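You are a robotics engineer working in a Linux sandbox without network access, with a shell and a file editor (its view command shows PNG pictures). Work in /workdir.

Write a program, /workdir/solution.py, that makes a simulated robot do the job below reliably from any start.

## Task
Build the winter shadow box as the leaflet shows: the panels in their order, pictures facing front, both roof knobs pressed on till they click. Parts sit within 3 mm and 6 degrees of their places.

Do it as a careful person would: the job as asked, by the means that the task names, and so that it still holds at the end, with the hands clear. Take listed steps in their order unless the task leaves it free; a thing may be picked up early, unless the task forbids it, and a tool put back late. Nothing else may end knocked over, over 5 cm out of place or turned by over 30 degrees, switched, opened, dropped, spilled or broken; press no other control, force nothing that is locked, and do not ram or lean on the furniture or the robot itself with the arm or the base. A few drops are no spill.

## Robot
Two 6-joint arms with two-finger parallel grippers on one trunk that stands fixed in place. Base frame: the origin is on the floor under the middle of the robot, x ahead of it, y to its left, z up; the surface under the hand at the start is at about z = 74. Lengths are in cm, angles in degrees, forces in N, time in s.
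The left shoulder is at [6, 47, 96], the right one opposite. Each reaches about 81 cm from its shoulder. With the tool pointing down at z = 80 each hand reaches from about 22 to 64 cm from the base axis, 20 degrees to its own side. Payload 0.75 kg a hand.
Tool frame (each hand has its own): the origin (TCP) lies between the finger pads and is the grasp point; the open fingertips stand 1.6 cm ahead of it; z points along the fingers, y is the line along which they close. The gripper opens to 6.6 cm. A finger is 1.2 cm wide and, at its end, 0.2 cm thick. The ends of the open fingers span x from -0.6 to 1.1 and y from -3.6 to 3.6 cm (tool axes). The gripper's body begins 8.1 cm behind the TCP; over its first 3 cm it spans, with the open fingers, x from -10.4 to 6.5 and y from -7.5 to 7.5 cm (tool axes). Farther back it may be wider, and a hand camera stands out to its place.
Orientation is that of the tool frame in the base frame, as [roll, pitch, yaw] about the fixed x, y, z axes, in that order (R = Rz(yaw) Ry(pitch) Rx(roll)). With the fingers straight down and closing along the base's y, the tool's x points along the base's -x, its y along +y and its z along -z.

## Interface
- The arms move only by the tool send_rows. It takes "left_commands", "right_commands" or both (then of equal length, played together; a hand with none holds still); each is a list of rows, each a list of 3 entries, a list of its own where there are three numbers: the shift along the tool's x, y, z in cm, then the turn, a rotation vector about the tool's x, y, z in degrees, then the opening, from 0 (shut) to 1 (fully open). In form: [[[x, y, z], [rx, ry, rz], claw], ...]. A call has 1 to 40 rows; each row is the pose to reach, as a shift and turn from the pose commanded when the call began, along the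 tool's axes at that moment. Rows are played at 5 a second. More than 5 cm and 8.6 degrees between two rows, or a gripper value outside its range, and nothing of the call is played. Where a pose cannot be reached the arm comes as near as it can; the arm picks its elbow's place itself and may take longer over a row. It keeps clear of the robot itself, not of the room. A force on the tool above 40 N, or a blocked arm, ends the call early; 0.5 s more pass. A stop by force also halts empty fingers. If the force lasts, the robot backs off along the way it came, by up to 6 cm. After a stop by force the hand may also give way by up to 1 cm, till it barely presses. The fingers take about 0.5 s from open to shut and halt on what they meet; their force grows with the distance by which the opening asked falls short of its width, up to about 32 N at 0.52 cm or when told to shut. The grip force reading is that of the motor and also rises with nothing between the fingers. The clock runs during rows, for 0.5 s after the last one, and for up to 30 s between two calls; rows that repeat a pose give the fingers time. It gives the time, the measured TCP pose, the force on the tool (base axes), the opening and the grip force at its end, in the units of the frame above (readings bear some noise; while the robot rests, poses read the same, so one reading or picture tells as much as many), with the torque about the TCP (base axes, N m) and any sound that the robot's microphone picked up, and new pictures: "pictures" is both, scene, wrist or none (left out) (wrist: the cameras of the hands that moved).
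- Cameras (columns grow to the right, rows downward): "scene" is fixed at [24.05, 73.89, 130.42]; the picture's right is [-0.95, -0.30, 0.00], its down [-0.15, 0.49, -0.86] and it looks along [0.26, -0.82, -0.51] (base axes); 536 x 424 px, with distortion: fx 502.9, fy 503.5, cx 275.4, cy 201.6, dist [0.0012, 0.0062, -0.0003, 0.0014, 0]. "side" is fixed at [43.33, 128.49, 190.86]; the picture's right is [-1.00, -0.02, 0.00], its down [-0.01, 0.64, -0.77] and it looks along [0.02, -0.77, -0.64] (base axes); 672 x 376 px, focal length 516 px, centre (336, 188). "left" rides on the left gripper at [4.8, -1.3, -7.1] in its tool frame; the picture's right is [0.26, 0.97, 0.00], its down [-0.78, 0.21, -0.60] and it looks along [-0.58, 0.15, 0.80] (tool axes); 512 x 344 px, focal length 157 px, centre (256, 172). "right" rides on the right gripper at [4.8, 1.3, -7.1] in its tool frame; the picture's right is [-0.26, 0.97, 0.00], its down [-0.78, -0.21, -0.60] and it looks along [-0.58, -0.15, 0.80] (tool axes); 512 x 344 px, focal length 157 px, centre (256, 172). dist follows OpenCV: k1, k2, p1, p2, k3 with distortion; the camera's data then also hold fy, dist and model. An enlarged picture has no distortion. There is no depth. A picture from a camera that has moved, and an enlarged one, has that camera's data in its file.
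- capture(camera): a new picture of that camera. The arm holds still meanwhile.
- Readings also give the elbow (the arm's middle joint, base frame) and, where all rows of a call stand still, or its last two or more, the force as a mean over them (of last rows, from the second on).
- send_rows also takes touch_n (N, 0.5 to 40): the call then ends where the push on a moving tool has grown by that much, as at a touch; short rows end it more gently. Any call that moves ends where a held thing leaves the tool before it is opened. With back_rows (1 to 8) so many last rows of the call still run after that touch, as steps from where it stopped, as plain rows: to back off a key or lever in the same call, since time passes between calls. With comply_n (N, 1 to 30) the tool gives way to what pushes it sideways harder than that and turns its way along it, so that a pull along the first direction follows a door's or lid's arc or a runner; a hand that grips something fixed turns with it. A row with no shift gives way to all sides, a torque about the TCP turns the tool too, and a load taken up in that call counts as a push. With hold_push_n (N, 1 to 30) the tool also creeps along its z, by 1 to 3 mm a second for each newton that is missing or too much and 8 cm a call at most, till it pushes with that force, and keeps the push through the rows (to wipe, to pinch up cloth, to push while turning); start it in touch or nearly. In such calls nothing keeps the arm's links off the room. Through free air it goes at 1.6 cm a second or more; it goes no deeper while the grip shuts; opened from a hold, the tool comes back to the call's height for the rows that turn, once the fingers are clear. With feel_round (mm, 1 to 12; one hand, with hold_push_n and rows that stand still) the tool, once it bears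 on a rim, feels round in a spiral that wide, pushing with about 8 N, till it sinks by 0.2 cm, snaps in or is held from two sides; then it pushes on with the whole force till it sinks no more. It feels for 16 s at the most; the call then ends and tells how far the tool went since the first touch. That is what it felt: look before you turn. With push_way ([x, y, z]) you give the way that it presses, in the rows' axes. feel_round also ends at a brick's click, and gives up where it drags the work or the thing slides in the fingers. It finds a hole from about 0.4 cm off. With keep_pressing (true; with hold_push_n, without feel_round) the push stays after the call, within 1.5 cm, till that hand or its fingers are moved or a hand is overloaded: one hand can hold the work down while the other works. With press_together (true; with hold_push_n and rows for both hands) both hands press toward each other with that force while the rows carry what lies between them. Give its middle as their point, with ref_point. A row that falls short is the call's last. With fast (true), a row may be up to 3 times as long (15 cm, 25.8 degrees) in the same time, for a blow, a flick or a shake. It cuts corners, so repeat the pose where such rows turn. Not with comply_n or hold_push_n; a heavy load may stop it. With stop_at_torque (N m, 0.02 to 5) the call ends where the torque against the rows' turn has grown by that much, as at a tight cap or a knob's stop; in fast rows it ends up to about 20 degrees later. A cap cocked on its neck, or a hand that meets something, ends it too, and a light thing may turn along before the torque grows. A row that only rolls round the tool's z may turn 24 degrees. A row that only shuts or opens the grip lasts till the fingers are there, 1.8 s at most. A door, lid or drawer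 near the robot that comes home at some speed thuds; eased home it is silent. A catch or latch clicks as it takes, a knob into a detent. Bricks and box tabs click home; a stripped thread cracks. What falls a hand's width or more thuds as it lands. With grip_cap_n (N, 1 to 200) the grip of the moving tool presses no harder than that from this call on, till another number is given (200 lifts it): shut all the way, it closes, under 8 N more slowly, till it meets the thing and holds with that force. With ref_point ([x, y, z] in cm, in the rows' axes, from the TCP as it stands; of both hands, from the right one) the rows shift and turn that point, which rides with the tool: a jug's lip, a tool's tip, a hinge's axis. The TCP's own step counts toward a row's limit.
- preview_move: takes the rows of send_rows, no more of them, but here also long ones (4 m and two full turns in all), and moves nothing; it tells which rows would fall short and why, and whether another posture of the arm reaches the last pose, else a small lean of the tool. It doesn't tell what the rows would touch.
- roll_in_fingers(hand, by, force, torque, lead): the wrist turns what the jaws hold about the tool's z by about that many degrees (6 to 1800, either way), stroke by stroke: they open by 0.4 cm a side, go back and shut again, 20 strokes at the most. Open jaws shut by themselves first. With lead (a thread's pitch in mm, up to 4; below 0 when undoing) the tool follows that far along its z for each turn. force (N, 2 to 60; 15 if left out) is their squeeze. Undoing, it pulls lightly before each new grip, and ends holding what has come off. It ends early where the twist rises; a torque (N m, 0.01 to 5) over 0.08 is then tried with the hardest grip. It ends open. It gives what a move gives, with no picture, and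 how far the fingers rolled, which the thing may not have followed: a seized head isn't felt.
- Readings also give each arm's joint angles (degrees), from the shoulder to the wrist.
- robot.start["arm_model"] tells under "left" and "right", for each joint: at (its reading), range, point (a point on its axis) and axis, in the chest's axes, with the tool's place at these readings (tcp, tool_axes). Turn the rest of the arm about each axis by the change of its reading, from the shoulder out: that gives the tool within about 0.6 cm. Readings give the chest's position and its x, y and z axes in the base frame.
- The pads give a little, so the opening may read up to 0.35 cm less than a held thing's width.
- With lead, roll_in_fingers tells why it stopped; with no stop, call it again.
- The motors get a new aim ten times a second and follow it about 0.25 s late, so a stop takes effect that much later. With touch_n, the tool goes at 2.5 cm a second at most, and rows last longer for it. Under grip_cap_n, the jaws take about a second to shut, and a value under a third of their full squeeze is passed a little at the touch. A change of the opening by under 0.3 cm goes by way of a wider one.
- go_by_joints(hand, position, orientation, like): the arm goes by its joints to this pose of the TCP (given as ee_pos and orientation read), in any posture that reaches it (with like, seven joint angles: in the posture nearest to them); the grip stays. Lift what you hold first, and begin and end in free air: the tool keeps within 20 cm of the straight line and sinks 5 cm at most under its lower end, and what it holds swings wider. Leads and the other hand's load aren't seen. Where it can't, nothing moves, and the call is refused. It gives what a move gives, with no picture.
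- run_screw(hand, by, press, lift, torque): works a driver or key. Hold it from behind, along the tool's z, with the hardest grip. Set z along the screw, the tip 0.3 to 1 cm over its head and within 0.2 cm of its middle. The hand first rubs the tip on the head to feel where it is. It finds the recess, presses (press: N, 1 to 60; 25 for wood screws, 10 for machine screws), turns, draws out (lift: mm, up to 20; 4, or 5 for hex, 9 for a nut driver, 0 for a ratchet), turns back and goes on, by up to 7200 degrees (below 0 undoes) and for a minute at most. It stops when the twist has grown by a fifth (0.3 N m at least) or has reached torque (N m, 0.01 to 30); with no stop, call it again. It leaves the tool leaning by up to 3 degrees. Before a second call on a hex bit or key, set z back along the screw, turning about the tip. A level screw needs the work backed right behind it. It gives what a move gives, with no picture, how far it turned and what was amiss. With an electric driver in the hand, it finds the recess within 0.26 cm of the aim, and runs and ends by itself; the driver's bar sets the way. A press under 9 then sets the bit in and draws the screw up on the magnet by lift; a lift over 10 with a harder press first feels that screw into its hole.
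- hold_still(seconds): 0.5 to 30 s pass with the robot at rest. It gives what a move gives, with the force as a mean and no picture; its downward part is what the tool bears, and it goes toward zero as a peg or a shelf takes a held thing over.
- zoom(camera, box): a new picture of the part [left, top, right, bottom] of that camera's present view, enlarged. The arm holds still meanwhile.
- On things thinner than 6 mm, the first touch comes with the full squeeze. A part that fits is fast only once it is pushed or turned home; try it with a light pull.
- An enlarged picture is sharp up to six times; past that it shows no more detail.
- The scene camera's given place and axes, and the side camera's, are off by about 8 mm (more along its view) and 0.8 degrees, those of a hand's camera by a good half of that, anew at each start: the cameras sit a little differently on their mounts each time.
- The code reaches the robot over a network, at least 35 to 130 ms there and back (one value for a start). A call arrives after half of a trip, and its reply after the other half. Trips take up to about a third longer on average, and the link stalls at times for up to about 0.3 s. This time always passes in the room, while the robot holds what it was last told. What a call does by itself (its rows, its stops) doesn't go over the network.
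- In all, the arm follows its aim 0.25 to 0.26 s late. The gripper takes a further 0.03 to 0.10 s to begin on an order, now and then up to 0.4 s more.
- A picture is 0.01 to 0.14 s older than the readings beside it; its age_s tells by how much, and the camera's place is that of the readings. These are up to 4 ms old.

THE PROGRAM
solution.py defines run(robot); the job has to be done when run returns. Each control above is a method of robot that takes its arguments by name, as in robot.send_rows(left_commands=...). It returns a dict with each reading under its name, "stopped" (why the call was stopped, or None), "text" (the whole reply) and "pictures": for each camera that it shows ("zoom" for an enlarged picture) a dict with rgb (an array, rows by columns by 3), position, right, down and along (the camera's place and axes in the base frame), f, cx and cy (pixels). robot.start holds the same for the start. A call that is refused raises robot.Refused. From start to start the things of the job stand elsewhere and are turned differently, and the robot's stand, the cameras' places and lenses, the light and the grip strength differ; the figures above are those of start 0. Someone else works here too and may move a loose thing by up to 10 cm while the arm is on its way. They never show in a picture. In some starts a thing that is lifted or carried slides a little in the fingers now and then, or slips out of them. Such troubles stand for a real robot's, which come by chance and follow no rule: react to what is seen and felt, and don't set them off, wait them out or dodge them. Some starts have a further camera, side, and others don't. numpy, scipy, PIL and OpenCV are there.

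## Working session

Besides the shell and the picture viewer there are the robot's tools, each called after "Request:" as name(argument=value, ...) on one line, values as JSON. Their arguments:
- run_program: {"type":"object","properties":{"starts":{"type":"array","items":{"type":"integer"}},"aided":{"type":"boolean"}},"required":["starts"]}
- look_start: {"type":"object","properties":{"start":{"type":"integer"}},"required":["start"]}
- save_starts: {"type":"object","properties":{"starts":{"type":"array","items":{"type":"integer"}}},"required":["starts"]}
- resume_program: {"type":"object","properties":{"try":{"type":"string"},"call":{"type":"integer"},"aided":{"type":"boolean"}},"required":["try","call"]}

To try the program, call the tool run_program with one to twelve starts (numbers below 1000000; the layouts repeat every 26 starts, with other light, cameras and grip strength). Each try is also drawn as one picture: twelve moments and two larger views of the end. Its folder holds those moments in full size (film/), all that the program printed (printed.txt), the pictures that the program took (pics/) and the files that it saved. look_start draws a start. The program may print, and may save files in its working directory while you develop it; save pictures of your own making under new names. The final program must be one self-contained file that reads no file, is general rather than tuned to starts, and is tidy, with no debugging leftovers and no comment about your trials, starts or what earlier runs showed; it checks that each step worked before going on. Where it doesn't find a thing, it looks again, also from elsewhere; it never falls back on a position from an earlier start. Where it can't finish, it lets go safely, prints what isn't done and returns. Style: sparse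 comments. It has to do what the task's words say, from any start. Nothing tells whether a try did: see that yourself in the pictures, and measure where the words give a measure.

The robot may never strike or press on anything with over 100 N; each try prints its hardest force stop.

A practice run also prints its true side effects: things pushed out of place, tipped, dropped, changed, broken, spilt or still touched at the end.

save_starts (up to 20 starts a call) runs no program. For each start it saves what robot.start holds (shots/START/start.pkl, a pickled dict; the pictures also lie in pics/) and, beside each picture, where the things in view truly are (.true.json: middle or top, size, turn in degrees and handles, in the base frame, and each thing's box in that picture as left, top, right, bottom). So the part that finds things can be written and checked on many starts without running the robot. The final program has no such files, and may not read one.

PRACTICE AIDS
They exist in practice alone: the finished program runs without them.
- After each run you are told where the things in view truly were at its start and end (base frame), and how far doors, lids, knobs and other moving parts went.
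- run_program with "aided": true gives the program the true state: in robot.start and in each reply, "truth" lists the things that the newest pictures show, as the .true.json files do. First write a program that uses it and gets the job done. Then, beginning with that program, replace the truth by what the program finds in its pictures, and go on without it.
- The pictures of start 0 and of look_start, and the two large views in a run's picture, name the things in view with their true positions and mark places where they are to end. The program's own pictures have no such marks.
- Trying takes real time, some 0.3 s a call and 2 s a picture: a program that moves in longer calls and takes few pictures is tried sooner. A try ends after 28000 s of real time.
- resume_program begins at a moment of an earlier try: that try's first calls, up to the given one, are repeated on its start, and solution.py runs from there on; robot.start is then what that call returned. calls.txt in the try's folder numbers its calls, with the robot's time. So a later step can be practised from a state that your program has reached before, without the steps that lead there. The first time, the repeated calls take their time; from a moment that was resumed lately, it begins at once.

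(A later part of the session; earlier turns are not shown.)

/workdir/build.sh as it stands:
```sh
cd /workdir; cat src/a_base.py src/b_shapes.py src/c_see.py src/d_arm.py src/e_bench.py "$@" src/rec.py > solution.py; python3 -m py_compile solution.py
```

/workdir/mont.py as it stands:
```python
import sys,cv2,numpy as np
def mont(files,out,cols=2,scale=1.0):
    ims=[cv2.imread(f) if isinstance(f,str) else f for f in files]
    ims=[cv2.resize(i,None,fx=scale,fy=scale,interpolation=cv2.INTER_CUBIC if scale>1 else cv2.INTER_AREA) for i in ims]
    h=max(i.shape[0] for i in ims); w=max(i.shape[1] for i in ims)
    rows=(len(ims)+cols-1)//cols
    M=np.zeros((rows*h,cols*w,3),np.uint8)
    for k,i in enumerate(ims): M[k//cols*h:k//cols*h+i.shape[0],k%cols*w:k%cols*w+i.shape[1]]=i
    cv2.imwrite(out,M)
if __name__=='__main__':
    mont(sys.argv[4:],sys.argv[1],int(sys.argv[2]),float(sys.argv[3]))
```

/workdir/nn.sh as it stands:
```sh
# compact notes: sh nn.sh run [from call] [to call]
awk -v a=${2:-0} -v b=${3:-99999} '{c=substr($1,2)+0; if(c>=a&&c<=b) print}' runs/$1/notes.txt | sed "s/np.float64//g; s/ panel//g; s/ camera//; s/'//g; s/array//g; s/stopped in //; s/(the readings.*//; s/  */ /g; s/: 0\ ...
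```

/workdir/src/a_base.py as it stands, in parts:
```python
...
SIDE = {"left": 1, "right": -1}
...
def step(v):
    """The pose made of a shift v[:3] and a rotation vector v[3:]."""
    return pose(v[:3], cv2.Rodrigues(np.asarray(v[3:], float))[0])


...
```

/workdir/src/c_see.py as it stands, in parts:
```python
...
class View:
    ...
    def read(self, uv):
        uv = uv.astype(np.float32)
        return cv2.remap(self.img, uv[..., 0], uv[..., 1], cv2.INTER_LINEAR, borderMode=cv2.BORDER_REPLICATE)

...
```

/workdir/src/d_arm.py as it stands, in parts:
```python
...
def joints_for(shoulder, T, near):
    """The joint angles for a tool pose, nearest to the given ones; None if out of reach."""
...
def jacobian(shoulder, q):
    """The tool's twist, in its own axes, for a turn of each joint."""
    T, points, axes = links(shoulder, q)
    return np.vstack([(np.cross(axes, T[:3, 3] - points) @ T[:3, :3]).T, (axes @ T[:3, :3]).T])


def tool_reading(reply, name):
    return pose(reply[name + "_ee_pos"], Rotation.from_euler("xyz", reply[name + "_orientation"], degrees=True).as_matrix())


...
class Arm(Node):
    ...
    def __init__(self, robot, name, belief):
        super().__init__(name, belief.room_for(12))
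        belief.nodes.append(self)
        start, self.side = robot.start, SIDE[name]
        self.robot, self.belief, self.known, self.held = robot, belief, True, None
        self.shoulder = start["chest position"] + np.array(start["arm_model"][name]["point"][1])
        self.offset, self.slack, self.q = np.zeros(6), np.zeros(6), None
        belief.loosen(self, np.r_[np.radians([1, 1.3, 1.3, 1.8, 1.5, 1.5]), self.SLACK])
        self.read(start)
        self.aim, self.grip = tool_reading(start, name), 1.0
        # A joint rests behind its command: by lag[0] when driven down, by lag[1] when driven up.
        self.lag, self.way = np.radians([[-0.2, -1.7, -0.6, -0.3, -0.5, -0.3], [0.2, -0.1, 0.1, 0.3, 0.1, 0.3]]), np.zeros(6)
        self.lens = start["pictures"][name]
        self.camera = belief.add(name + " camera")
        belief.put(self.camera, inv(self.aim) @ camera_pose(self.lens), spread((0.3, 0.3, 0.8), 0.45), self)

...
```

```bash
cd /workdir && cat src/f_job.py src/x_explore.py src/rec.py
```

```text
# ---------------------------------------------------------------- grips

class Grip:
    """One way to hold a thing: the tool's pose in the thing's axes."""

    def __init__(self, cost, point, R, gap, askew=0):
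        self.cost, self.gap, self.arm = cost, gap, None
        self.tool, self.snug = tips_at(point, R @ rot(X, askew)), tips_at(point, R)


def leaning(heading, tilt):
    """Tool axes that point down, tilted towards a heading; the camera is on the heading's side."""
    return rot(Z, heading + 180) @ rot(Y, tilt) @ DOWN


def panel_grips():
    return [Grip(abs(tilt - 35) / 20 + abs(x - 1.5) / 3 + abs(askew) / 3, (-x * math.cos(math.radians(heading)), 0, 9.2), leaning(heading, tilt), 3, askew)
            for heading in (0, 180) for tilt in range(20, 66, 5) for x in (0, 1.5, 3, 4.5) for askew in range(-32, 33, 4)]


def round_grips(height, gap):
    return [Grip(abs(tilt) / 10 + 0.5 * (tilt < 0), (0, 0, height + 0.5 * abs(math.sin(math.radians(tilt)))), leaning(heading, tilt), gap)
            for heading in range(0, 360, 15) for tilt in (0, 8, -8, 16, -16, 25, -25, 35, -35, 45, -45, 55, -55)]


def roof_grips():
    return [Grip(abs(tilt - 10) / 15 + abs(askew) / 3, (0, 0, 1.0 + 0.4 * abs(math.sin(math.radians(tilt)))), leaning(heading, tilt), 4.2, askew)
            for heading in (0, 180) for tilt in range(-50, 51, 10) for askew in range(-28, 29, 4)]


def frame_grips():
    return [Grip(abs(tilt - 15) / 30 + abs(y + 2.6) / 2, (x, y, 8), leaning(heading, tilt), 4.6)
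            for x in (-6.8, 6.8) for y in (-6.2, -4.4, -2.6, -0.8, 1) for heading in (90, 270) for tilt in range(-45, 46, 15)]


def strain(q):
    """How awkward a posture is; a stretched arm feels its own friction as a large force."""
    bend, roll, pitch = np.degrees(q[2:5])
    return (max(0, 60 - bend) / 12) ** 2 + (max(0, 35 - pitch) / 12) ** 2 + (max(0, abs(roll) - 60) / 30) ** 2


def backed(T, cm):
    """A tool pose drawn back and up."""
    return shifted(T, cm * unit(Z - T[:3, 2]))


# ---------------------------------------------------------------- the job

class Job(Bench):

    def fits(self, arm, T, gap, pts, margin, lift=5):
        """Whether the hand can come down to a pose, and leave it again."""
        shape = gripper_shape(gap, arm.side)
        return (all(arm.joints(P, spare=3) is not None for P in (T, backed(T, lift)))
                and all(self.room(shape, backed(T, cm), pts) > margin for cm in (0, lift / 3, lift)))

    def choose(self, thing, grips, also=lambda arm, grip: 0, arms=None):
        """The best grip that can be taken; also gives the added cost of using it, or None."""
        W, options = thing.world(), []
        for arm in arms or self.arms:
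            pts = self.obstacles(arm, [self.other(arm)])
            for grip in grips:
                q = arm.joints(W @ grip.tool, spare=4)
                if q is not None:
                    options.append((grip.cost + strain(q), arm, grip, pts))
        best, least = None, np.inf
        for cost, arm, grip, pts in sorted(options, key=lambda o: o[0]):
            if cost >= least:
                break
            more = also(arm, grip)
            if more is not None and cost + more < least and self.fits(arm, W @ grip.tool, grip.gap, pts, 0.5):
                best, least, grip.arm = grip, cost + more, arm
        note("choose", thing.name, best and (best.arm.name, round(least, 1), best.tool[:3, 3], best.tool[:3, 2], np.degrees(best.arm.joints(W @ best.tool))))
        return best

    def sight(self, arm, thing):
        if thing not in self.look(arm, corners_of(thing), 2.5):
            raise Trouble("the %s is not where it was" % thing.name)

    def take(self, thing, grip, squeeze=200):
        arm = grip.arm
        self.aside(self.other(arm))
        arm.grip = grip.gap / 6.6
        self.travel(arm, backed(thing.world() @ grip.tool, 8 if thing is self.frame else 5))
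        self.sight(arm, thing)
        arm.glide(backed(thing.world() @ grip.tool, 2.2), pace=1)
        self.sight(arm, thing)
        arm.glide(thing.world() @ grip.tool, pace=0.8)
        self.settle(arm, thing.world() @ grip.tool, within=0.15)
        before = inv(arm.T) @ thing.world()
        arm.fingers(0, grip_cap_n=squeeze)
        note("take", thing.name, "gap", arm.gap, "off", twist(grip.tool @ before) * np.r_[1, 1, 1, 57, 57, 57], arm.force)
        held = inv(grip.snug) @ grip.tool @ before
        held[1, 3] = inv(grip.snug)[1, 3]
        self.belief.put(thing, held, spread(0.2, 2), arm)
        arm.held = thing
        return arm

    def watch(self, arm, at):
        """Bring the other hand's camera to where it sees the work."""
        watcher, at = self.other(arm), apply(self.frame.world(), at)
        pts, shape = self.obstacles(watcher), gripper_shape(6.6, watcher.side)
        for far, rise, turn in ((f, r, t) for f in (27, 31, 36) for r in (35, 45, 55) for t in (25, 40, 10)):
            way = rot(Z, -watcher.side * turn) @ rot(X, watcher.side * rise) @ (watcher.side * Y)
            T = self.viewpoint(at, at + far * way)
            if watcher.joints(T, spare=3) is not None and self.room(shape, T, pts) > 2.6:
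                watcher.grip = 1.0
                if apart(watcher.T, T)[0] > 3:
                    self.travel(watcher, T)
                return watcher
        raise Trouble("no place to watch from")

    def miss(self, thing, place, keys):
        return apply(inv(self.frame.world()) @ thing.world(), keys) - apply(place, keys)

    def check(self, thing, pts):
        """Look at a thing at the frame with both hands' cameras."""
        seen = [thing in self.look(arm, apply(self.frame.world(), pts)) for arm in self.arms]
        if not any(seen):
            raise Trouble("the %s is not to be seen" % thing.name)

    def bring(self, arm, place, **options):
        return arm.glide(self.frame.world() @ place @ inv(arm.held.T), **options)

    def align(self, arm, place, keys, within, pts):
        """Hold a thing at a place in the frame's axes, so that its key points are that close."""
        for look in range(4):
            for move in range(7):
                if (np.abs(self.miss(arm.held, place, keys)) < within).all():
                    break
                self.bring(arm, place)
            note("align", look, move, self.miss(arm.held, place, keys).ravel())
            if look and not move:
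                return
            self.belief.loosen(arm.held, spread(0.02, 0.15))
            self.check(arm.held, pts)

    def let_go(self, arm, gap, parent, sigma):
        thing = arm.held
        arm.fingers(gap)
        self.belief.hand_to(thing, parent, sigma)
        arm.held = None

    def insert(self, panel, y):
        def at(height):
            return pose((0, y, height))

        frame = self.frame
        pts = self.obstacles(None, [panel])

        def lowest(arm, tool):
            shape = gripper_shape(1.2, arm.side)
            return next((h for h in np.arange(FLOOR + 0.3, 7, 0.3) if self.room(shape, frame.world() @ at(h) @ tool, pts) > 0.45), None)

        def also(arm, grip):
            qs = [arm.joints(frame.world() @ at(h) @ grip.snug, spare=4) for h in (FLOOR, PEG_TOP + 2)]
            h = None if any(q is None for q in qs) else lowest(arm, grip.snug)
            return h and (h - FLOOR) / 2 + max(map(strain, qs))

        grip = self.choose(panel, panel_grips(), also)
        arm = self.take(panel, grip)
        note("lift", arm.glide(shifted(arm.T, (0, 0, 3.5)), pace=0.6), arm.force)
        self.belief.loosen(panel, spread(0.2, 3))
        self.sight(arm, panel)
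        note("in hand", twist(grip.snug @ panel.T) * np.r_[1, 1, 1, 57, 57, 57], truly(self, panel))
        self.travel(arm, frame.world() @ at(PEG_TOP + 2) @ inv(panel.T))
        self.watch(arm, (0, y, 14))
        feet = np.array([(-6.4, 0, 0), (6.4, 0, 0), (0, 0, 10)])
        scene = [(x, y + d, z) for x in (-7.7, 7.7) for d in (-3, 3) for z in (8, 23)]
        self.belief.loosen(panel, spread(0.2, 2))
        self.check(panel, scene)
        note("in hand", twist(grip.snug @ panel.T) * np.r_[1, 1, 1, 57, 57, 57])
        self.align(arm, at(WALL_TOP + 0.7), feet, np.array([(0.15, 0.12, 0.3)] * 2 + [(0.25, 0.2, 0.3)]), scene)
        note("down", self.bring(arm, at(WALL_TOP - 1.8), pace=0.5), self.miss(panel, at(WALL_TOP - 1.8), feet).ravel(), arm.force)
        self.belief.loosen(panel, spread(0.2, 2))
        self.belief.loosen(frame, spread((0.1, 0.1, 0), (0, 0, 0.5)))
        self.check(panel, scene)
        note("entered", self.miss(panel, at(WALL_TOP - 1.8), feet).ravel(), truly(self, panel))
        h = lowest(arm, inv(panel.T))
        note("down", h, self.bring(arm, at(h), pace=0.8), self.miss(panel, at(h), feet).ravel(), arm.force)
        self.let_go(arm, 1.2, frame, 0)
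        arm.glide(backed(arm.T, 6))
        self.belief.put(panel, at(FLOOR), spread((0.05, 0.02, 0.7), (0.1, 0.3, 0.1)), frame)
        self.belief.loosen(frame, spread((0.3, 0.3, 0), (0, 0, 1.5)))
        self.check(panel, [(x, y + d, z) for x in (-7.7, 7.7) for d in (-5, 5) for z in (4, 13)])
        note("seated", panel.T[:3, 3], truly(self, panel), truly(self, frame))

def from_truth(b, T):
    B=b.belief; L=list(b.lights); K=list(b.knobs)
    for t in sorted(T,key=lambda t:'kit board' not in t['name']):
        n=t['name']; c=np.array(t['centre'])-(0,0,74)
        def P(dz): return pose(c-(0,0,dz),rot(Z,t['yaw']))
        if 'kit board' in n: B.put(b.board,P(.5),spread((.5,.5,0),(0,0,1)),b.table)
        elif 'frame' in n: B.put(b.frame,P(6.75),spread(.5,2),b.table)
        elif 'panel' in n:
            l=(inv(b.board.T)@P(5))[:2,3]; s=min(SLOTS,key=lambda s:np.linalg.norm(s-l))
            B.put(b.panels[PANELS.index(n.split()[0])],pose(s+(0,)),spread((.15,.05,0.02),(2.5,.1,.4)),b.board)
        elif 'roof board' in n: B.put(b.roof,P(1.15),spread(.5,2),b.table)
        elif 'light' in n: B.put(L.pop(),P(1.85),spread((.5,.5,.1),(2,2,0)),b.table)
        elif 'knob' in n: B.put(K.pop(),P(1),spread((.5,.5,.1),(1,1,0)),b.table)
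def run(robot):
    b=Job(robot); B=b.belief
    from_truth(b,robot.start['truth'])
    for arm in b.arms: b.calibrate(arm)
    for arm in b.arms:
        b.travel(arm,b.viewpoint((55,12*arm.side,78),(33,22*arm.side,116),-X))
        b.look(arm,[(42,-5*arm.side,75),(66,30*arm.side,80)],3)
        b.travel(arm,b.viewpoint((55,5*arm.side,78),(40,28*arm.side,108),Z))
        b.look(arm,corners_of(b.frame),3)
    checkpoint(b)
    F=b.frame; g=b.choose(F,frame_grips()); arm=b.take(F,g); T0=arm.T.copy()
    for d in ((0,0,2),(0,0,3.5),(-8,0,3.5),(-20,1,3.5),(-27,2,2.5)):
        for i in range(3):
            if not arm.glide(shifted(T0,d),pace=1,learn=False): break
        note(d,arm.T[:3,3]-T0[:3,3],arm.force,arm.gap); robot.capture(camera='side'); note(truly(b,F))
    arm.glide(shifted(T0,(-27,2,-.6)),pace=.5,learn=False); b.let_go(arm,4.6,b.table,0)
    B.put(F,pose((*F.T[:2,3],0),rot(Z,yaw_of(F.T))),spread((.8,.8,.01),(.02,.02,3)),b.table)
    b.sight(arm,F); arm.glide(backed(arm.T,8)); b.sight(arm,F); note(truly(b,F))
    checkpoint(b)
    for p,y in list(zip(b.panels,GROOVES))[:3]:
        b.insert(p,y); checkpoint(b)

import pickle as _pk, time as _tm, traceback as _tb, os as _os
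np.set_printoptions(precision=2, suppress=True, linewidth=200)
_out = open('notes.txt', 'w'); _st = {'call': 0, 't': 0, 'n': 0}
def note(*a): print('[%d %.0fs]' % (_st['call'], _st['t']), *a, file=_out, flush=True)
_fit = Belief.fit
def _fit2(self, view, things):
    b = _fit(self, view, things)
    if getattr(self, 'quiet', 0): return b
    im = np.ascontiguousarray(view.rgb[..., ::-1])
    if b:
        for u, w, k in zip(b['S']['uv'], b['fit'], b['S']['kind']):
            if k != LINE: cv2.circle(im, tuple(np.round(u * 8).astype(int).tolist()), 7, (0, 255, 0) if w > .3 else (255, 0, 255), -1, cv2.LINE_AA, 3)
    cv2.putText(im, '%d %s' % (_st['call'], view.camera.name[:5]), (4, 14), 0, .5, (0, 0, 255), 2)
    cv2.imwrite('o%04d.jpg' % _st['call'], im); return b
Belief.fit = _fit2
class _Rec:
    def __init__(s, r):
        s._r = r; s.start = r.start; s.Refused = r.Refused; s.log = [('start', {}, s._pack(r.start))]
    def _pack(s, d):
        d = dict(d); d['pictures'] = {k: {**v, 'rgb': cv2.imencode('.png', v['rgb'])[1]} for k, v in d.get('pictures', {}).items()}
        return d
    def __getattr__(s, n):
        f = getattr(s._r, n)
        def g(**k):
            _st['call'] += 1
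            try: d = f(**k)
            except s._r.Refused as e:
                s.log.append((n, k, 'REFUSED ' + str(e))); note('REFUSED', e); raise
            _st['t'] = d.get('time', _st['t'])
            if d.get('truth'): _st['truth'] = d['truth']
            if d.get('stopped'): note('STOP', d['stopped'][:150])
            for key in d:
                if 'sound' in key or 'hear' in key: note('SOUND', key, d[key])
            s.log.append((n, k, s._pack(d))); return d
        return g
_run = run
def run(robot):
    r = _Rec(robot); t = _tm.process_time(); w = _tm.time()
    try: _run(r)
    except Exception: open('trace.txt','w').write(_tb.format_exc()); print(_tb.format_exc()[-700:])
    finally:
        _pk.dump(r.log, open('log.pkl', 'wb')); print('cpu %.0f wall %.0f' % (_tm.process_time() - t, _tm.time() - w))
def truly(b, node):
    T = _st.get('truth') or []
    key = {'tea light': 'light', 'frame': 'frame', 'roof': 'roof board'}.get(node.name, node.name)
    c = corners_of(node); mid = apply(node.world(), (0, 0, node.shape.corners[..., 2].max() / 2))
    return 'est', mid, round(yaw_of(node.world()), 1), 'true', [(t['centre'], t['yaw'], t['tilt']) for t in T if key in t['name']]
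def checkpoint(b):
    N = b.belief.nodes
    def plain(n): return {k: ('node', N.index(v)) if isinstance(v, Node) else v for k, v in vars(n).items() if k not in ('robot', 'belief', 'shape', 'lens', 'reply')}
    _pk.dump(([plain(n) for n in N], b.belief.P), open('ck%d.pkl' % _st['call'], 'wb')); note('CHECKPOINT')
def restore(b, S, call):
    N = b.belief.nodes; _st['call'] = call
    for n, d in zip(N, S[0]):
        for k, v in d.items(): setattr(n, k, N[v[1]] if isinstance(v, tuple) and v and isinstance(v[0], str) and v[0] == 'node' else v)
    b.belief.P = S[1]
    for a in b.arms: a.read(b.robot.start)
```

```bash
cd /workdir && python3 tab.py | head -40; cat fake.py tab.py; ls runs; ls runs/010_start3 | head -80; cat runs/010_start3/calls.txt | head -10
```

```text
 0 slot(56,-2,-90,z74.0) groo(57,-2,-90) roof(52,-40,83) batt(53,33) batt(30,26) roof(45,-21) roof(45,-29)  True []
 1 slot(55,-2,-90,z74.0) groo(57,-2,-90) roof(66,-43,162) batt(36,-2) batt(56,31) roof(44,-20) roof(43,-29)  True []
 2 slot(56,-2,-90,z74.0) groo(57,-2,-90) roof(60,-40,-178) batt(54,25) batt(41,23) roof(45,-21) roof(45,-29)  True []
 3 slot(55,-1,-91,z74.0) groo(57,-1,-91) roof(62,-40,-120) batt(41,36) batt(53,34) roof(44,-20) roof(44,-30)  True []
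 4 slot(56,-2,-90,z74.0) groo(57,-2,-90) roof(62,-43,-114) batt(54,36) batt(63,26) roof(45,-21) roof(45,-29)  True []
 5 slot(55,-15,-91,z74.0) groo(50,-15,89) roof(56,-56,139) batt(41,18) batt(69,-8) roof(46,-36) roof(44,-43)  True []
 6 groo(57,1,-88) roof(59,-34,23) batt(41,-0) batt(39,24) roof(45,-18) roof(46,-26)  True ['folded blue t-shirt', 'folded blue t-shirt']
 7 slot(56,-2,-90,z74.0) groo(57,-2,-90) roof(65,-36,176) batt(41,17) batt(36,24) roof(45,-21) roof(47,-29)  True []
 8 slot(56,-2,-90,z74.0) groo(38,-6,47) roof(66,-42,-64) batt(44,27) batt(66,30) roof(45,-21) roof(45,-29)  True []
 9 slot(56,-2,-90,z74.0) groo(57,-2,-90) roof(65,-40,167) batt(59,36) batt(35,13) roof(44,-23) roof(45,-29)  True []
10 slot(56,-2,-91,z74.0) groo(57,-2,-91) roof(51,-41,-5) batt(43,2) batt(62,26) roof(45,-21) roof(45,-31)  True ['folded blue t-shirt', 'folded blue t-shirt']
11 slot(56,-7,-90,z74.0) groo(62,-7,-84) roof(69,-45,85) batt(41,-4) batt(30,5) roof(45,-27) roof(45,-34)  True []
12 slot(56,-7,-91,z74.0) groo(57,-7,-91) roof(63,-47,53) batt(48,31) batt(68,25) roof(45,-27) roof(45,-34)  True []
13 slot(56,-2,-90,z74.0) groo(57,-2,-90) roof(65,-42,170) batt(38,9) batt(42,34) roof(45,-21) roof(44,-31)  True []
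14 slot(56,-12,-90,z74.0) groo(57,-12,-90) roof(63,-48,-79) batt(42,19) batt(53,33) roof(45,-31) roof(45,-39)  True []
15 groo(44,-11,-81) roof(58,-45,16) batt(52,21) batt(63,37) roof(50,-28) roof(50,-32)  True ['folded blue t-shirt', 'folded blue t-shirt']
16 slot(60,-7,-90,z74.0) groo(45,-11,99) roof(65,-45,-80) batt(55,34) batt(48,33) roof(50,-26) roof(50,-34)  True ['folded blue t-shirt', 'folded blue t-shirt']
17 slot(55,-7,-89,z74.0) groo(49,-8,-94) roof(60,-43,-103) batt(43,33) batt(52,30) roof(44,-26) roof(46,-35)  True []
18 slot(56,-2,-90,z74.0) groo(37,-6,82) roof(71,-35,169) batt(59,30) batt(50,38) roof(45,-21) roof(45,-29)  True []
19 slot(56,-2,-90,z74.0) groo(39,-5,-71) roof(70,-37,-3) batt(39,13) batt(38,27) roof(44,-20) roof(45,-29)  True []
20 slot(56,-2,-90,z74.0) groo(57,-2,-90) roof(63,-40,115) batt(37,13) batt(46,38) roof(45,-21) roof(45,-29)  True []
21 slot(56,-2,-90,z74.0) groo(57,-2,-90) roof(59,-38,-103) batt(36,-3) batt(35,5) roof(45,-21) roof(45,-29)  True []
22 slot(56,-2,-90,z74.0) groo(38,-6,1) roof(64,-42,-166) batt(44,29) batt(65,35) roof(45,-21) roof(45,-29)  True []
23 slot(60,-4,-89,z74.0) groo(39,-7,94) roof(57,-44,159) batt(52,30) batt(72,30) roof(51,-22) roof(50,-32)  True []
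24 slot(56,-6,-90,z74.0) groo(38,-8,-14) roof(63,-48,-171) batt(39,16) batt(58,32) roof(45,-25) roof(45,-33)  True []
25 slot(56,-8,-90,z74.0) groo(48,-8,87) roof(70,-44,78) batt(43,26) batt(58,19) roof(45,-28) roof(45,-35)  True []
26 slot(56,-2,-90,z74.0) groo(57,-2,-90) roof(52,-40,83) batt(53,33) batt(30,26) roof(45,-21) roof(45,-29)  True []
27 slot(55,-2,-90,z74.0) groo(57,-2,-90) roof(66,-43,162) batt(36,-2) batt(56,31) roof(44,-20) roof(43,-29)  True []
28 slot(56,-2,-90,z74.0) groo(57,-2,-90) roof(60,-40,-178) batt(54,25) batt(41,23) roof(45,-21) roof(45,-29)  True []
29 slot(55,-1,-91,z74.0) groo(57,-1,-91) roof(62,-40,-120) batt(41,36) batt(53,34) roof(44,-20) roof(43,-30)  True []
30 slot(56,-2,-90,z74.0) groo(57,-2,-90) roof(62,-43,-114) batt(54,36) batt(63,26) roof(45,-21) roof(45,-29)  True []
31 slot(55,-15,-91,z74.0) groo(50,-15,89) roof(56,-56,139) batt(41,18) batt(69,-8) roof(46,-36) roof(44,-43)  True []
32 slot(55,1,-88,z74.0) groo(57,1,-88) roof(59,-34,24) batt(41,-0) batt(39,24) roof(45,-18) roof(46,-26)  True []
33 slot(56,-2,-90,z74.0) groo(57,-2,-90) roof(65,-36,176) batt(41,17) batt(36,24) roof(45,-21) roof(47,-29)  True []
34 slot(56,-2,-90,z74.0) groo(38,-6,47) roof(66,-42,-64) batt(44,27) batt(66,30) roof(45,-21) roof(45,-29)  True []
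35 slot(56,-2,-90,z74.0) groo(57,-2,-90) roof(65,-40,167) batt(59,36) batt(35,13) roof(44,-23) roof(45,-29)  True []
36 slot(56,-2,-91,z74.0) groo(57,-2,-91) roof(51,-41,-5) batt(43,2) batt(62,26) roof(45,-21) roof(45,-31)  True ['folded blue t-shirt', 'folded blue t-shirt']
37 slot(56,-7,-90,z74.0) groo(62,-7,-84) roof(69,-45,85) batt(41,-4) batt(30,5) roof(45,-27) roof(45,-34)  True ['folded blue t-shirt', 'folded blue t-shirt']
38 slot(56,-7,-91,z74.0) groo(57,-7,-91) roof(63,-47,53) batt(48,31) batt(68,25) roof(45,-27) roof(45,-34)  True []
39 slot(56,-2,-90,z74.0) groo(57,-2,-90) roof(65,-42,170) batt(38,9) batt(42,34) roof(45,-21) roof(44,-31)  True []
# kinematic dry run without pictures: checks the planning code
import pickle,sys,os,numpy as np,time
os.makedirs('/tmp/dry',exist_ok=True)
from tab import truth
st=int(sys.argv[1]); start=pickle.load(open(f'shots/{st}/start.pkl','rb')); start['truth']=truth(st)
src=open('solution.py').read(); os.chdir('/tmp/dry'); G={}; exec(src,G); globals().update({k:v for k,v in G.items() if not k.startswith('__')})
class Fake:
    class Refused(Exception): pass
    def __init__(s):
        s.start=start; s.r={k:v for k,v in start.items() if k!='truth'}; s.r['pictures']={}; s.C={h:tool_reading(start,h) for h in SIDE}; s.q={h:None for h in SIDE}
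    def send_rows(s,**k):
        for h,sd in SIDE.items():
            rows=k.get(h+'_commands')
            if not rows: continue
            assert len(rows)<=40; prev=np.eye(4)
            for a in rows:
                T=step(np.r_[a[0],np.radians(a[1])]); d=apart(prev,T); assert d[0]<5 and d[1]<8.6,d; prev=T
            s.C[h]=T=s.C[h]@prev; q=joints_for(np.array([6,47*sd,96.]),T,np.array([-.7*sd,-1,1,0,1,0])); q=np.degrees(q)
            s.r=dict(s.r); s.r[h+'_ee_pos']=T[:3,3].tolist(); s.r[h+'_orientation']=Rotation.from_matrix(T[:3,:3]).as_euler('xyz',degrees=True).tolist()
            s.r[h+'_joint angles']=[-sd*q[0],q[1]+78.7,0,q[2]+11.3,-sd*q[3],q[4],-sd*q[5]]; s.r[h+'_finger_gap']=6.6*a[2]; s.r['time']+=.2*len(rows)+.5
        return s.r
    def capture(s,**k): return s.r
G['Bench'].calibrate=lambda s,a:None
G['Bench'].look=lambda s,a,p=None,m=1:{n:1 for n in s.things}
G['run'](Fake())
print(''.join(l[:200] for l in open('notes.txt') if any(w in l for w in sys.argv[2:])))
import json,glob,pickle,sys
def truth(i):
    T=[]
    for f in sorted(glob.glob(f'shots/{i}/pics/*.true.json')):
        for t in json.load(open(f))['things']:
            if not any(u['name']==t['name'] and u['centre']==t['centre'] for u in T): T.append(t)
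    return T
if __name__=='__main__':
  for i in range(40):
    T=truth(i)
    d=pickle.load(open(f'shots/{i}/start.pkl','rb'))
    s=f'{i:2d} '
    for n in ['slotted kit board','grooved frame','roof board','battery tea light','roof knob']:
        for t in T:
            if t['name']==n: s+=f"{n[:4]}({t['centre'][0]:.0f},{t['centre'][1]:.0f}"+(f",{t['yaw']:.0f}" if n[:4] in('slot','groo') or n=='roof board' else '')+(f",z{t['foot_top_z'][0]}" if n[:4]=='slot' else '')+') '
    print(s, 'side' in d['pictures'], [t['name'] for t in T if t['name'].split()[-1] not in ('panel','board','frame','light','knob')])
002_start1
004_start0
005_start13
005_start19
005_start24
005_start8
006_start0
006_start19
007_start19
008_start2
009_start2
010_start2
010_start3
010_start4
calls.txt
ck16.pkl
ck39.pkl
ck64.pkl
ck95.pkl
film
film.png
log.pkl
notes.txt
o0002.jpg
o0004.jpg
o0006.jpg
o0008.jpg
o0010.jpg
o0012.jpg
o0014.jpg
o0016.jpg
o0020.jpg
o0022.jpg
o0037.jpg
o0039.jpg
o0042.jpg
o0044.jpg
o0048.jpg
o0051.jpg
o0052.jpg
o0055.jpg
o0056.jpg
o0058.jpg
o0059.jpg
o0063.jpg
o0064.jpg
o0067.jpg
o0069.jpg
o0074.jpg
o0077.jpg
o0078.jpg
o0080.jpg
o0081.jpg
o0083.jpg
o0084.jpg
o0086.jpg
o0087.jpg
o0089.jpg
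o0090.jpg
o0094.jpg
o0095.jpg
o0098.jpg
o0100.jpg
o0104.jpg
o0107.jpg
o0108.jpg
pics
printed.txt
solution.py
trace.txt
1 4.2 s send_rows
2 4.3 s zoom
3 6.3 s send_rows
4 6.4 s zoom
5 10.5 s send_rows
6 10.6 s zoom
7 12.5 s send_rows
8 12.6 s zoom
9 17.1 s send_rows
10 17.3 s zoom
```

View /workdir/start0/pics/000_scene.png

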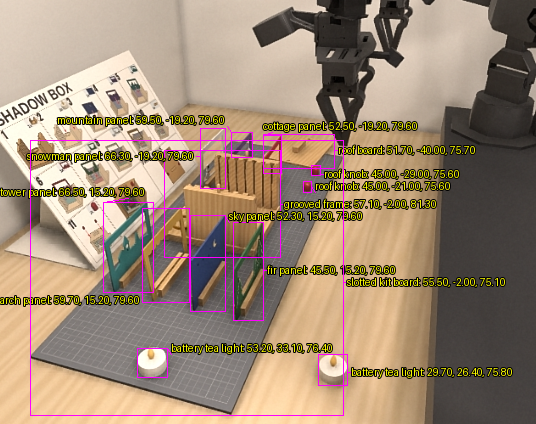

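View /workdir/start0/pics/000_side.png

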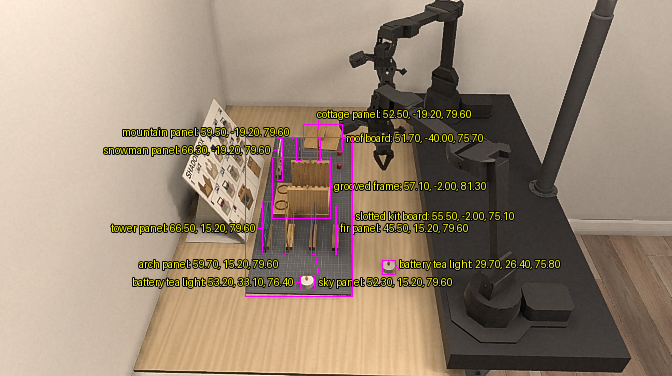

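```bash
cd /workdir && sh nn.sh 010_start3 40 110 | grep -v "  look\| look " | cut -c1-200; python3 - <<'E'
import pickle
L=pickle.load(open('runs/010_start3/log.pkl','rb'))
print([k for k in L[85][2].keys()]); print(L[85][2]['text'][:900])
E
```

```text
[46 100s] take sky gap 0.14 off [-0.04 0.07 -0.07 -0.04 -0.21 0.48] [1.17 0.65 4.94]
[47 102s] lift None [-1.7 0.3 -8.2]
[48 102s] in hand [-0.11 0.11 -0.2 0.52 0.49 0.71] (est, ([52.24, 16.02, 81.85]), -90.5, true, [([52.1, 16.0, 81.9], -90.0, 1)])
[52 111s] in hand [-0.82 -0.1 -0.56 -0.7 4.85 -0.08]
[54 116s] align 0 2 [-0.03 0.1 -0.03 -0.03 0.04 -0.01 -0.04 0.01 -0.02]
[56 116s] align 1 0 [-0.05 0.02 -0.12 -0.05 -0. -0.06 -0.1 -0.05 -0.09]
[57 118s] down None [ 0.04 -0.04 -0.18 0.04 -0.06 -0.22 0.07 -0.08 -0.2 ] [1.3 0.5 4.4]
[59 118s] entered [-0.02 -0.08 -0.23 -0.02 -0.08 -0.29 0.03 -0.06 -0.26] (est, ([33.16, 0.3 , 88.81]), -92.2, true, [([33.1, 0.3, 88.8], -92.0, 0)])
[60 122s] down 1.9000000000000001 None [0.03 0.17 0.15 0.03 0.18 0.15 0.03 0.17 0.15] [ 1.1 -1.1 6.6]
[64 127s] seated [0. 2.82 1.65] (est, ([33.25, 0.26, 80.8 ]), -92.3, true, [([33.2, 0.2, 80.8], -92.0, 0)]) (est, ([30.42, 0.37, 80.8 ]), -92.2, true, [([30.4, 0.4, 80.7], -92.0, 0)])
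[64 127s] CHECKPOINT
[64 127s] choose mountain (right, (1.4), ([ 2.76, -0. , 10.27]), ([-0.57, 0. , -0.82]), ([ 15.89, -30.5 , 50.27, 36.26, 64.51, 90.62]))
[72 142s] take mountain gap 0.14 off [0.04 0.12 0.06 0.17 0. 0.02] [0.72 0.45 4.15]
[73 144s] lift None [ 0.4 0.2 -7.9]
[74 144s] in hand [-0.04 0.13 0.08 0.65 0.04 0.02] (est, ([ 58.74, -18.7 , 81.69]), -90.6, true, [([58.7, -18.6, 81.6], -91.0, 1)])
[78 155s] in hand [ 0.63 -0.02 -0.55 -0.16 -4.11 0.06]
[79 158s] align 0 1 [ 0.02 0. 0.06 0.02 0.08 0.08 0. -0.04 0.07]
[82 160s] align 1 1 [ 0.07 0.05 0.06 0.07 0.08 0.05 0.08 -0.01 0.05]
[85 161s] align 2 1 [ 0.01 0.09 -0.03 0.01 0.1 0. -0.02 0.06 -0.02]
[87 161s] align 3 0 [ 0.06 0.07 -0.06 0.06 0.1 0.03 -0. 0.05 -0.02]
[88 164s] down None [-0.6 0.98 2.16 -0.61 0.83 1.7 -0.24 0.71 1.92] [ 2.7 -1.6 19. ]
[90 164s] entered [-0.16 0.39 1.86 -0.16 0.35 1.87 -0.17 0.7 1.86] (est, ([31.96, 0.59, 90.88]), -92.5, true, [([31.9, 0.5, 90.9], -92.0, 2)])
[91 168s] STOP row 12 (right hand): the force on the tool passed its limit at 40 N 
[91 168s] down 2.2 row 12 (right hand): the force on the tool passed its limit at 40 N 
[95 171s] seated [-0. 1.01 1.19] (est, ([31.45, 0.46, 80.3 ]), -92.4, true, [([31.3, 0.5, 87.6], -93.0, 35)]) (est, ([30.43, 0.51, 80.76]), -92.4, true, [([30.3, 0.4, 80.7], -92.0, 0)])
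[95 171s] CHECKPOINT
[95 171s] choose tower (left, (9.1), ([-2.79, -0.55, 10.08]), ([ 0.6 , 0.34, -0.72]), ([-16.84, -25.31, 44.68, -44.03, 45.25, -90.08]))
[102 187s] take tower gap 0.56 off [-0.02 0.05 -0.07 0.08 0.17 0.08] [-17.74 5.87 2.75]
[103 189s] lift None [ -2. 0.8 -12.1]
[104 189s] in hand [-0.17 -0.67 0.23 1.93 8.7 -4.93] (est, ([66.79, 15.08, 80.69]), -83.0, true, [([65.9, 15.8, 80.5], -90.0, 3)])
['stopped', 'text', 'time', 'left_ee_pos', 'left_orientation', 'left_force', 'left_torque', 'left_finger_gap', 'left_gripper_force', 'left_joint angles', 'left_elbow', 'right_ee_pos', 'right_orientation', 'right_force', 'right_torque', 'right_finger_gap', 'right_gripper_force', 'right_joint angles', 'right_elbow', "right joints allow a turn about the tool's z of", 'chest position', 'chest axes', 'truth', 'pictures']
time: 161.1
left_ee_pos: [39.24, 17.1, 95.82]
left_orientation: [175.5, -61.7, -110.6]
left_force: [-8.2, 2.1, 0.8]
left_torque: [0.2, -0.23, 0.14]
left_finger_gap: 6.61
left_gripper_force: 0.1
left_joint angles: [18.9, 24.0, 0.0, 97.6, 62.4, 80.8, 61.3]
left_elbow: [22.69, 41.31, 121.01]
right_ee_pos: [31.08, -2.42, 97.34]
right_orientation: [177.9, -40.6, 90.9]
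right_force: [9.0, 12.0, -1.1]
right_torque: [-0.2, 0.14, 0.19]
right_finger_gap: 0.14
right_gripper_force: 19.9
right_joint angles: [52.1, 12.5, 0.0, 100.1, 37.5, 38.7, 118.1]
right_elbow: [13.6, -37.3, 124.01]
right joints allow a turn about the tool's z of: [50.0, -290.0]
chest position: [0.01, -0.0, 96.02]
chest axes: [[1.0, 0.0, 0.0], [0.0, 1.0, 0.0], [0.0, 0.0, 1.0]]
```

```bash
cd /workdir && cd runs/010_start3 && python3 ../../mont.py ../../v/m.png 3 1 o0048.jpg o0055.jpg o0056.jpg o0063.jpg o0064.jpg o0074.jpg
```

```text
(no output)
```

View /workdir/v/m.png

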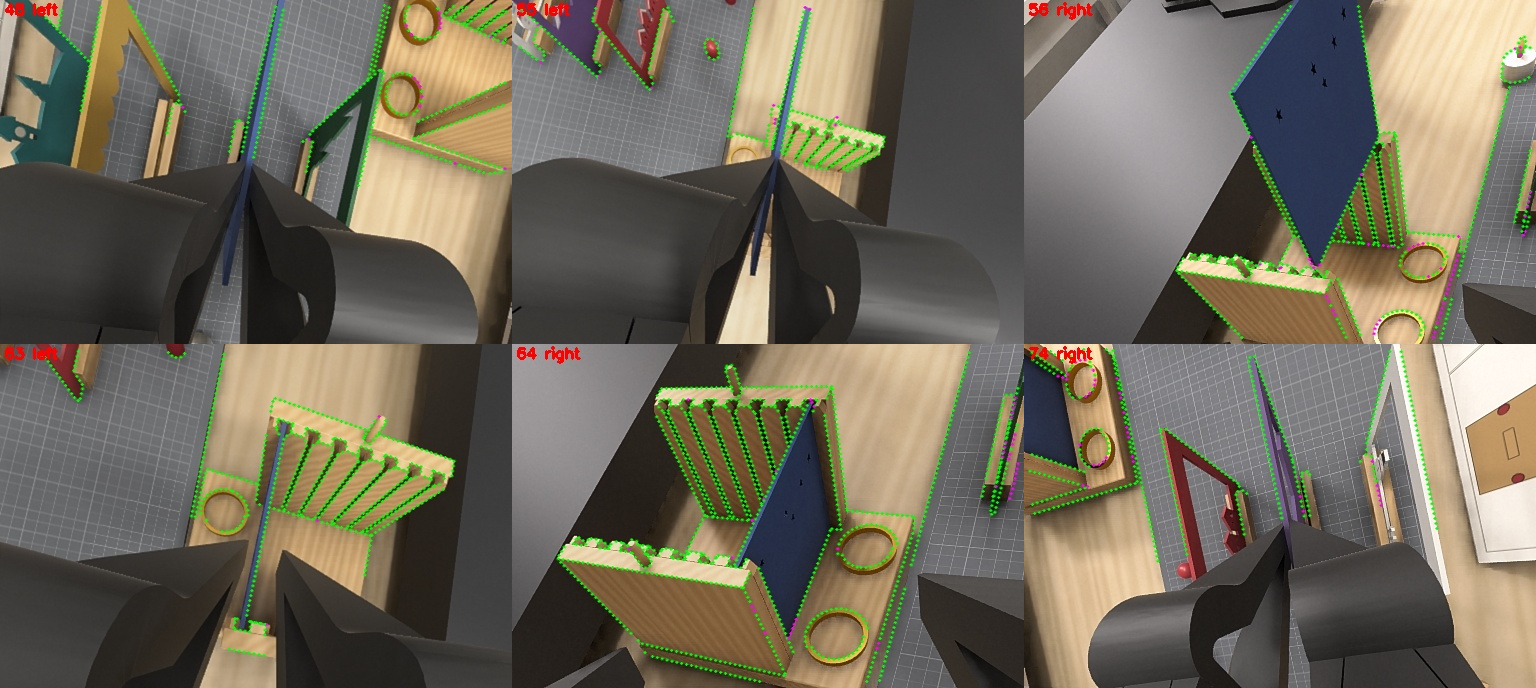

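```bash
cd /workdir && for s in 2 4; do sh nn.sh 010_start$s 40 110 | grep "in hand\|down\|entered\|take" | cut -c1-150; done; python3 - <<'E'
import pickle
for s in (2,3,4):
    L=pickle.load(open(f'runs/010_start{s}/log.pkl','rb'))
    print(s,[(i,l[2]['left_gripper_force'],l[2]['right_gripper_force']) for i,l in enumerate(L) if l[0]=='send_rows' and isinstance(l[2],dict) and 44<i<90][:14])
E
```

```text
[48 100s] take sky gap 0.13 off [-0.07 0.04 0.03 -0.06 -0.08 0.03] [-11.28 4.87 2.41]
[50 102s] in hand [-0.02 0.03 -0.03 0.21 1. 0.05] (est, ([52.2 , 15.21, 81.83]), -90.4, true, [([51.9, 15.3, 81.9], -90.0, 1)])
[54 112s] in hand [-0.12 -0.06 0. -0.41 0.27 -0.02]
[62 120s] down None [0.09 0.09 0.17 0.09 0.11 0.17 0.09 0.11 0.17] [ 1.1 -1.6 6.3]
[64 120s] entered [0.09 0.01 0.1 0.09 0.01 0.14 0.06 0.11 0.12] (est, ([33.19, -0.28, 89.23]), -90.5, true, [([33.0, -0.3, 89.2], -90.0, 0)])
[65 125s] down 1.9000000000000001 None [0.05 0.07 0.08 0.05 0.07 0.04 0.08 0.05 0.06] [ 2.7 -0.9 5.5]
[81 148s] take mountain gap 0.13 off [ 0.06 0.22 0.24 0.51 0.06 -0. ] [-2.87 -0.89 -2.47]
[83 150s] in hand [ 0.18 0.11 0.12 0.5 -2.73 0.05] (est, ([ 59.75, -19.11, 83.19]), -90.2, true, [([59.5, -19.2, 83.2], -91.0, 0)])
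[87 161s] in hand [ 0.13 0.01 0.21 -0.04 -0.22 -0.44]
[95 169s] down None [ 0.13 0.05 -0.07 0.13 0.01 -0.04 0.11 0.03 -0.06] [1.6 1.4 6.4]
[97 169s] entered [ 0.11 -0.01 -0.04 0.11 0. -0.05 0.12 0.04 -0.05] (est, ([31.34, -0.25, 89.06]), -90.7, true, [([31.2, -0.4, 89.0], -90.0, 0)])
[98 173s] down 2.8000000000000003 None [-0.07 0.15 0.01 -0.07 0.1 -0.01 -0.06 0.13 -0. ] [3. 0.6 6.3]
[109 192s] take tower gap 0.53 off [-0. -0.1 -0.07 -0.23 0.11 -0.15] [-20.43 7.36 4.35]
[51 103s] take sky gap 0.12 off [ 0. -0.02 0.01 -0.03 -0.06 0.24] [4.12 0.04 5.87]
[53 105s] in hand [-0.01 0.15 -0.1 0.72 1.71 0.39] (est, ([52.47, 15.24, 81.9 ]), -89.5, true, [([52.1, 15.2, 82.0], -89.0, 2)])
[57 114s] in hand [-0.1 0.06 -0.06 0.2 0.28 0.72]
[64 121s] down None [-0.07 0.07 0.04 -0.07 0.11 -0. -0.04 0.08 0.02] [ 1.9 -1.8 5.2]
[66 121s] entered [-0.14 -0.01 -0.07 -0.14 0. -0.11 -0.11 0.05 -0.09] (est, ([33.3 , 0.17, 89.01]), -90.1, true, [([33.0, -0.1, 89.0], -90.0, 0)])
[67 126s] down 1.9000000000000001 None [0.08 0.03 0.11 0.08 0.04 0.13 0.07 0.01 0.12] [ 2.4 -0.6 6.8]
[83 149s] take mountain gap 0.12 off [-0.14 -0.03 0.43 0.01 0.22 0.17] [12.64 2.58 -0.67]
[85 151s] in hand [-0.19 0.01 0.42 0.1 -0.13 -0.06] (est, ([ 59.82, -18.79, 82.92]), -89.8, true, [([59.3, -19.1, 82.8], -90.0, 0)])
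[89 162s] in hand [-0.11 -0.01 0.41 -0.11 -0.01 -0.05]
[100 173s] down None [-0.07 0.09 0.18 -0.07 0.06 0.16 -0.05 0.1 0.17] [ 0.6 -0.5 6. ]
[102 173s] entered [-0.05 0.02 0.1 -0.05 0.01 0.13 -0.07 0.11 0.11] (est, ([31.57, 0.22, 89.17]), -90.2, true, [([31.2, 0.0, 89.1], -90.0, 0)])
[103 177s] down 3.1000000000000005 None [-0.03 0.13 0.08 -0.03 0.1 0.07 -0.02 0.14 0.08] [ 1.9 -0.4 5.3]
2 [(46, 0.0, 0.2), (47, 0.1, 0.0), (48, 31.2, 0.0), (49, 31.1, 0.0), (51, 30.3, 0.0), (52, 30.8, 0.0), (55, 30.6, 0.1), (56, 30.8, 0.1), (59, 31.2, 0.1), (62, 30.7, 0.1), (65, 31.2, 0.0), (66, 0.0, 0.1), (67, 0.0, 0.1), (70, 0.1, 0.1)]
3 [(45, 0.0, 0.1), (46, 20.4, 0.1), (47, 20.1, 0.0), (49, 20.0, 0.0), (50, 19.9, 0.0), (53, 20.4, 0.1), (54, 20.4, 0.0), (57, 19.6, 0.0), (60, 20.0, 0.0), (61, 0.0, 0.0), (62, 0.1, 0.0), (65, 0.1, 0.1), (66, 0.1, 0.1), (68, 0.1, 0.0)]
4 [(45, 0.0, 0.1), (46, 0.1, 0.1), (48, 0.1, 0.1), (50, 0.1, 0.0), (51, 32.9, 0.2), (52, 32.8, 0.0), (54, 33.3, 0.1), (55, 32.7, 0.0), (58, 33.1, 0.0), (61, 33.1, 0.0), (64, 32.6, 0.0), (67, 32.5, 0.0), (68, 0.1, 0.0), (69, 0.0, 0.0)]
```

```bash
cd /workdir && cat > t15.py <<'E'
import pickle,numpy as np,glob
exec(open('src/a_base.py').read()); exec(open('src/b_shapes.py').read()); exec(open('src/c_see.py').read()); exec(open('src/d_arm.py').read())
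np.set_printoptions(precision=2,suppress=True,linewidth=200)
import matplotlib; matplotlib.use('Agg'); import matplotlib.pyplot as plt
fig,ax=plt.subplots(2,3,figsize=(15,8))
for run in ['010_start2','010_start3','010_start4','009_start2']:
    L=pickle.load(open(f'runs/{run}/log.pkl','rb')); st=L[0][2]
    for h,sd in SIDE.items():
        sh=np.array(st['chest position'])+st['arm_model'][h]['point'][1]; aim=tool_reading(st,h); D=[];Tq=[]
        for n,k,r in L[1:]:
            if n!='send_rows' or h+'_commands' not in k: continue
            if r['stopped']: break
            a=k[h+'_commands'][-1]; aim=aim@step(np.r_[a[0],np.radians(a[1])])
            a=r[h+'_joint angles']; q0=np.radians([-sd*a[0],a[1]-78.7,a[3]-11.3,-sd*a[4],a[5],-sd*a[6]])
            T=tool_reading(r,h); q=joints_for(sh,T,q0); qc=joints_for(sh,aim,q)
            J=jacobian(sh,q); w=np.r_[T[:3,:3].T@r[h+'_force']/100,T[:3,:3].T@r[h+'_torque']]
            D.append(np.degrees(qc-q)); Tq.append(-J.T@w)
        D=np.array(D);Tq=np.array(Tq)
        fit=[np.polyfit(D[:,i],Tq[:,i],1) for i in range(6)]
        print(run,h,len(D),'Nm/deg',np.array([f[0] for f in fit]),'off',np.array([f[1] for f in fit]),'res',np.array([np.std(Tq[:,i]-np.polyval(fit[i],D[:,i])) for i in range(6)]))
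        for i in range(6): ax.flat[i].plot(D[:,i],Tq[:,i],'.')
plt.savefig('v/k.png',dpi=70)
E
python3 t15.py
```

```text
Traceback (most recent call last):
  File "/workdir/t15.py", line 4, in <module>
    import matplotlib; matplotlib.use('Agg'); import matplotlib.pyplot as plt
    ^^^^^^^^^^^^^^^^^
ModuleNotFoundError: No module named 'matplotlib'
```

```bash
cd /workdir && sed -i '/matplotlib/d; /plt\./d; /ax.flat/d' t15.py && python3 t15.py
```

```text
010_start2 left 26 Nm/deg [ 2.19  1.83  5.21 -0.03  1.57  0.13] off [ 0.71 -0.36  0.2  -0.15 -0.79  0.02] res [0.86 1.2  1.75 0.41 1.73 0.07]
010_start2 right 39 Nm/deg [1.93 1.41 6.19 0.01 0.06 0.08] off [-0.38  0.06  0.32  0.    0.06 -0.01] res [1.06 1.57 1.93 0.36 2.06 0.06]
010_start3 left 25 Nm/deg [ 2.1   1.78  5.23 -0.02  2.15  0.09] off [ 0.72 -0.41 -1.13 -0.24 -0.09 -0.02] res [0.89 1.44 2.1  0.51 1.7  0.07]
010_start3 right 30 Nm/deg [-0.11  1.89  6.62  0.05  0.52  0.08] off [-0.04  0.33 -0.05 -0.11  0.05  0.  ] res [1.01 1.97 1.98 0.46 2.09 0.05]
010_start4 left 24 Nm/deg [4.42 2.1  5.77 0.06 2.18 0.1 ] off [ 0.73  0.04 -0.88 -0.21 -0.17 -0.04] res [0.89 1.66 2.04 0.54 1.84 0.07]
010_start4 right 46 Nm/deg [ 1.5   1.25  5.3  -0.08  0.67  0.1 ] off [-0.22 -0.11  0.38 -0.03  0.27  0.01] res [1.21 1.63 2.38 0.39 2.22 0.07]
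009_start2 left 17 Nm/deg [-0.66  0.49  3.37  0.22 -3.28  0.12] off [ 0.09 -0.71 -0.48 -0.02 -0.32  0.02] res [1.16 2.37 3.37 0.27 2.93 0.04]
009_start2 right 5 Nm/deg [ 1.85 -0.55  5.38  0.55  0.7   0.1 ] off [-0.34 -0.98  1.83  0.07  0.65 -0.02] res [0.5  0.46 1.03 0.06 1.89 0.01]
```

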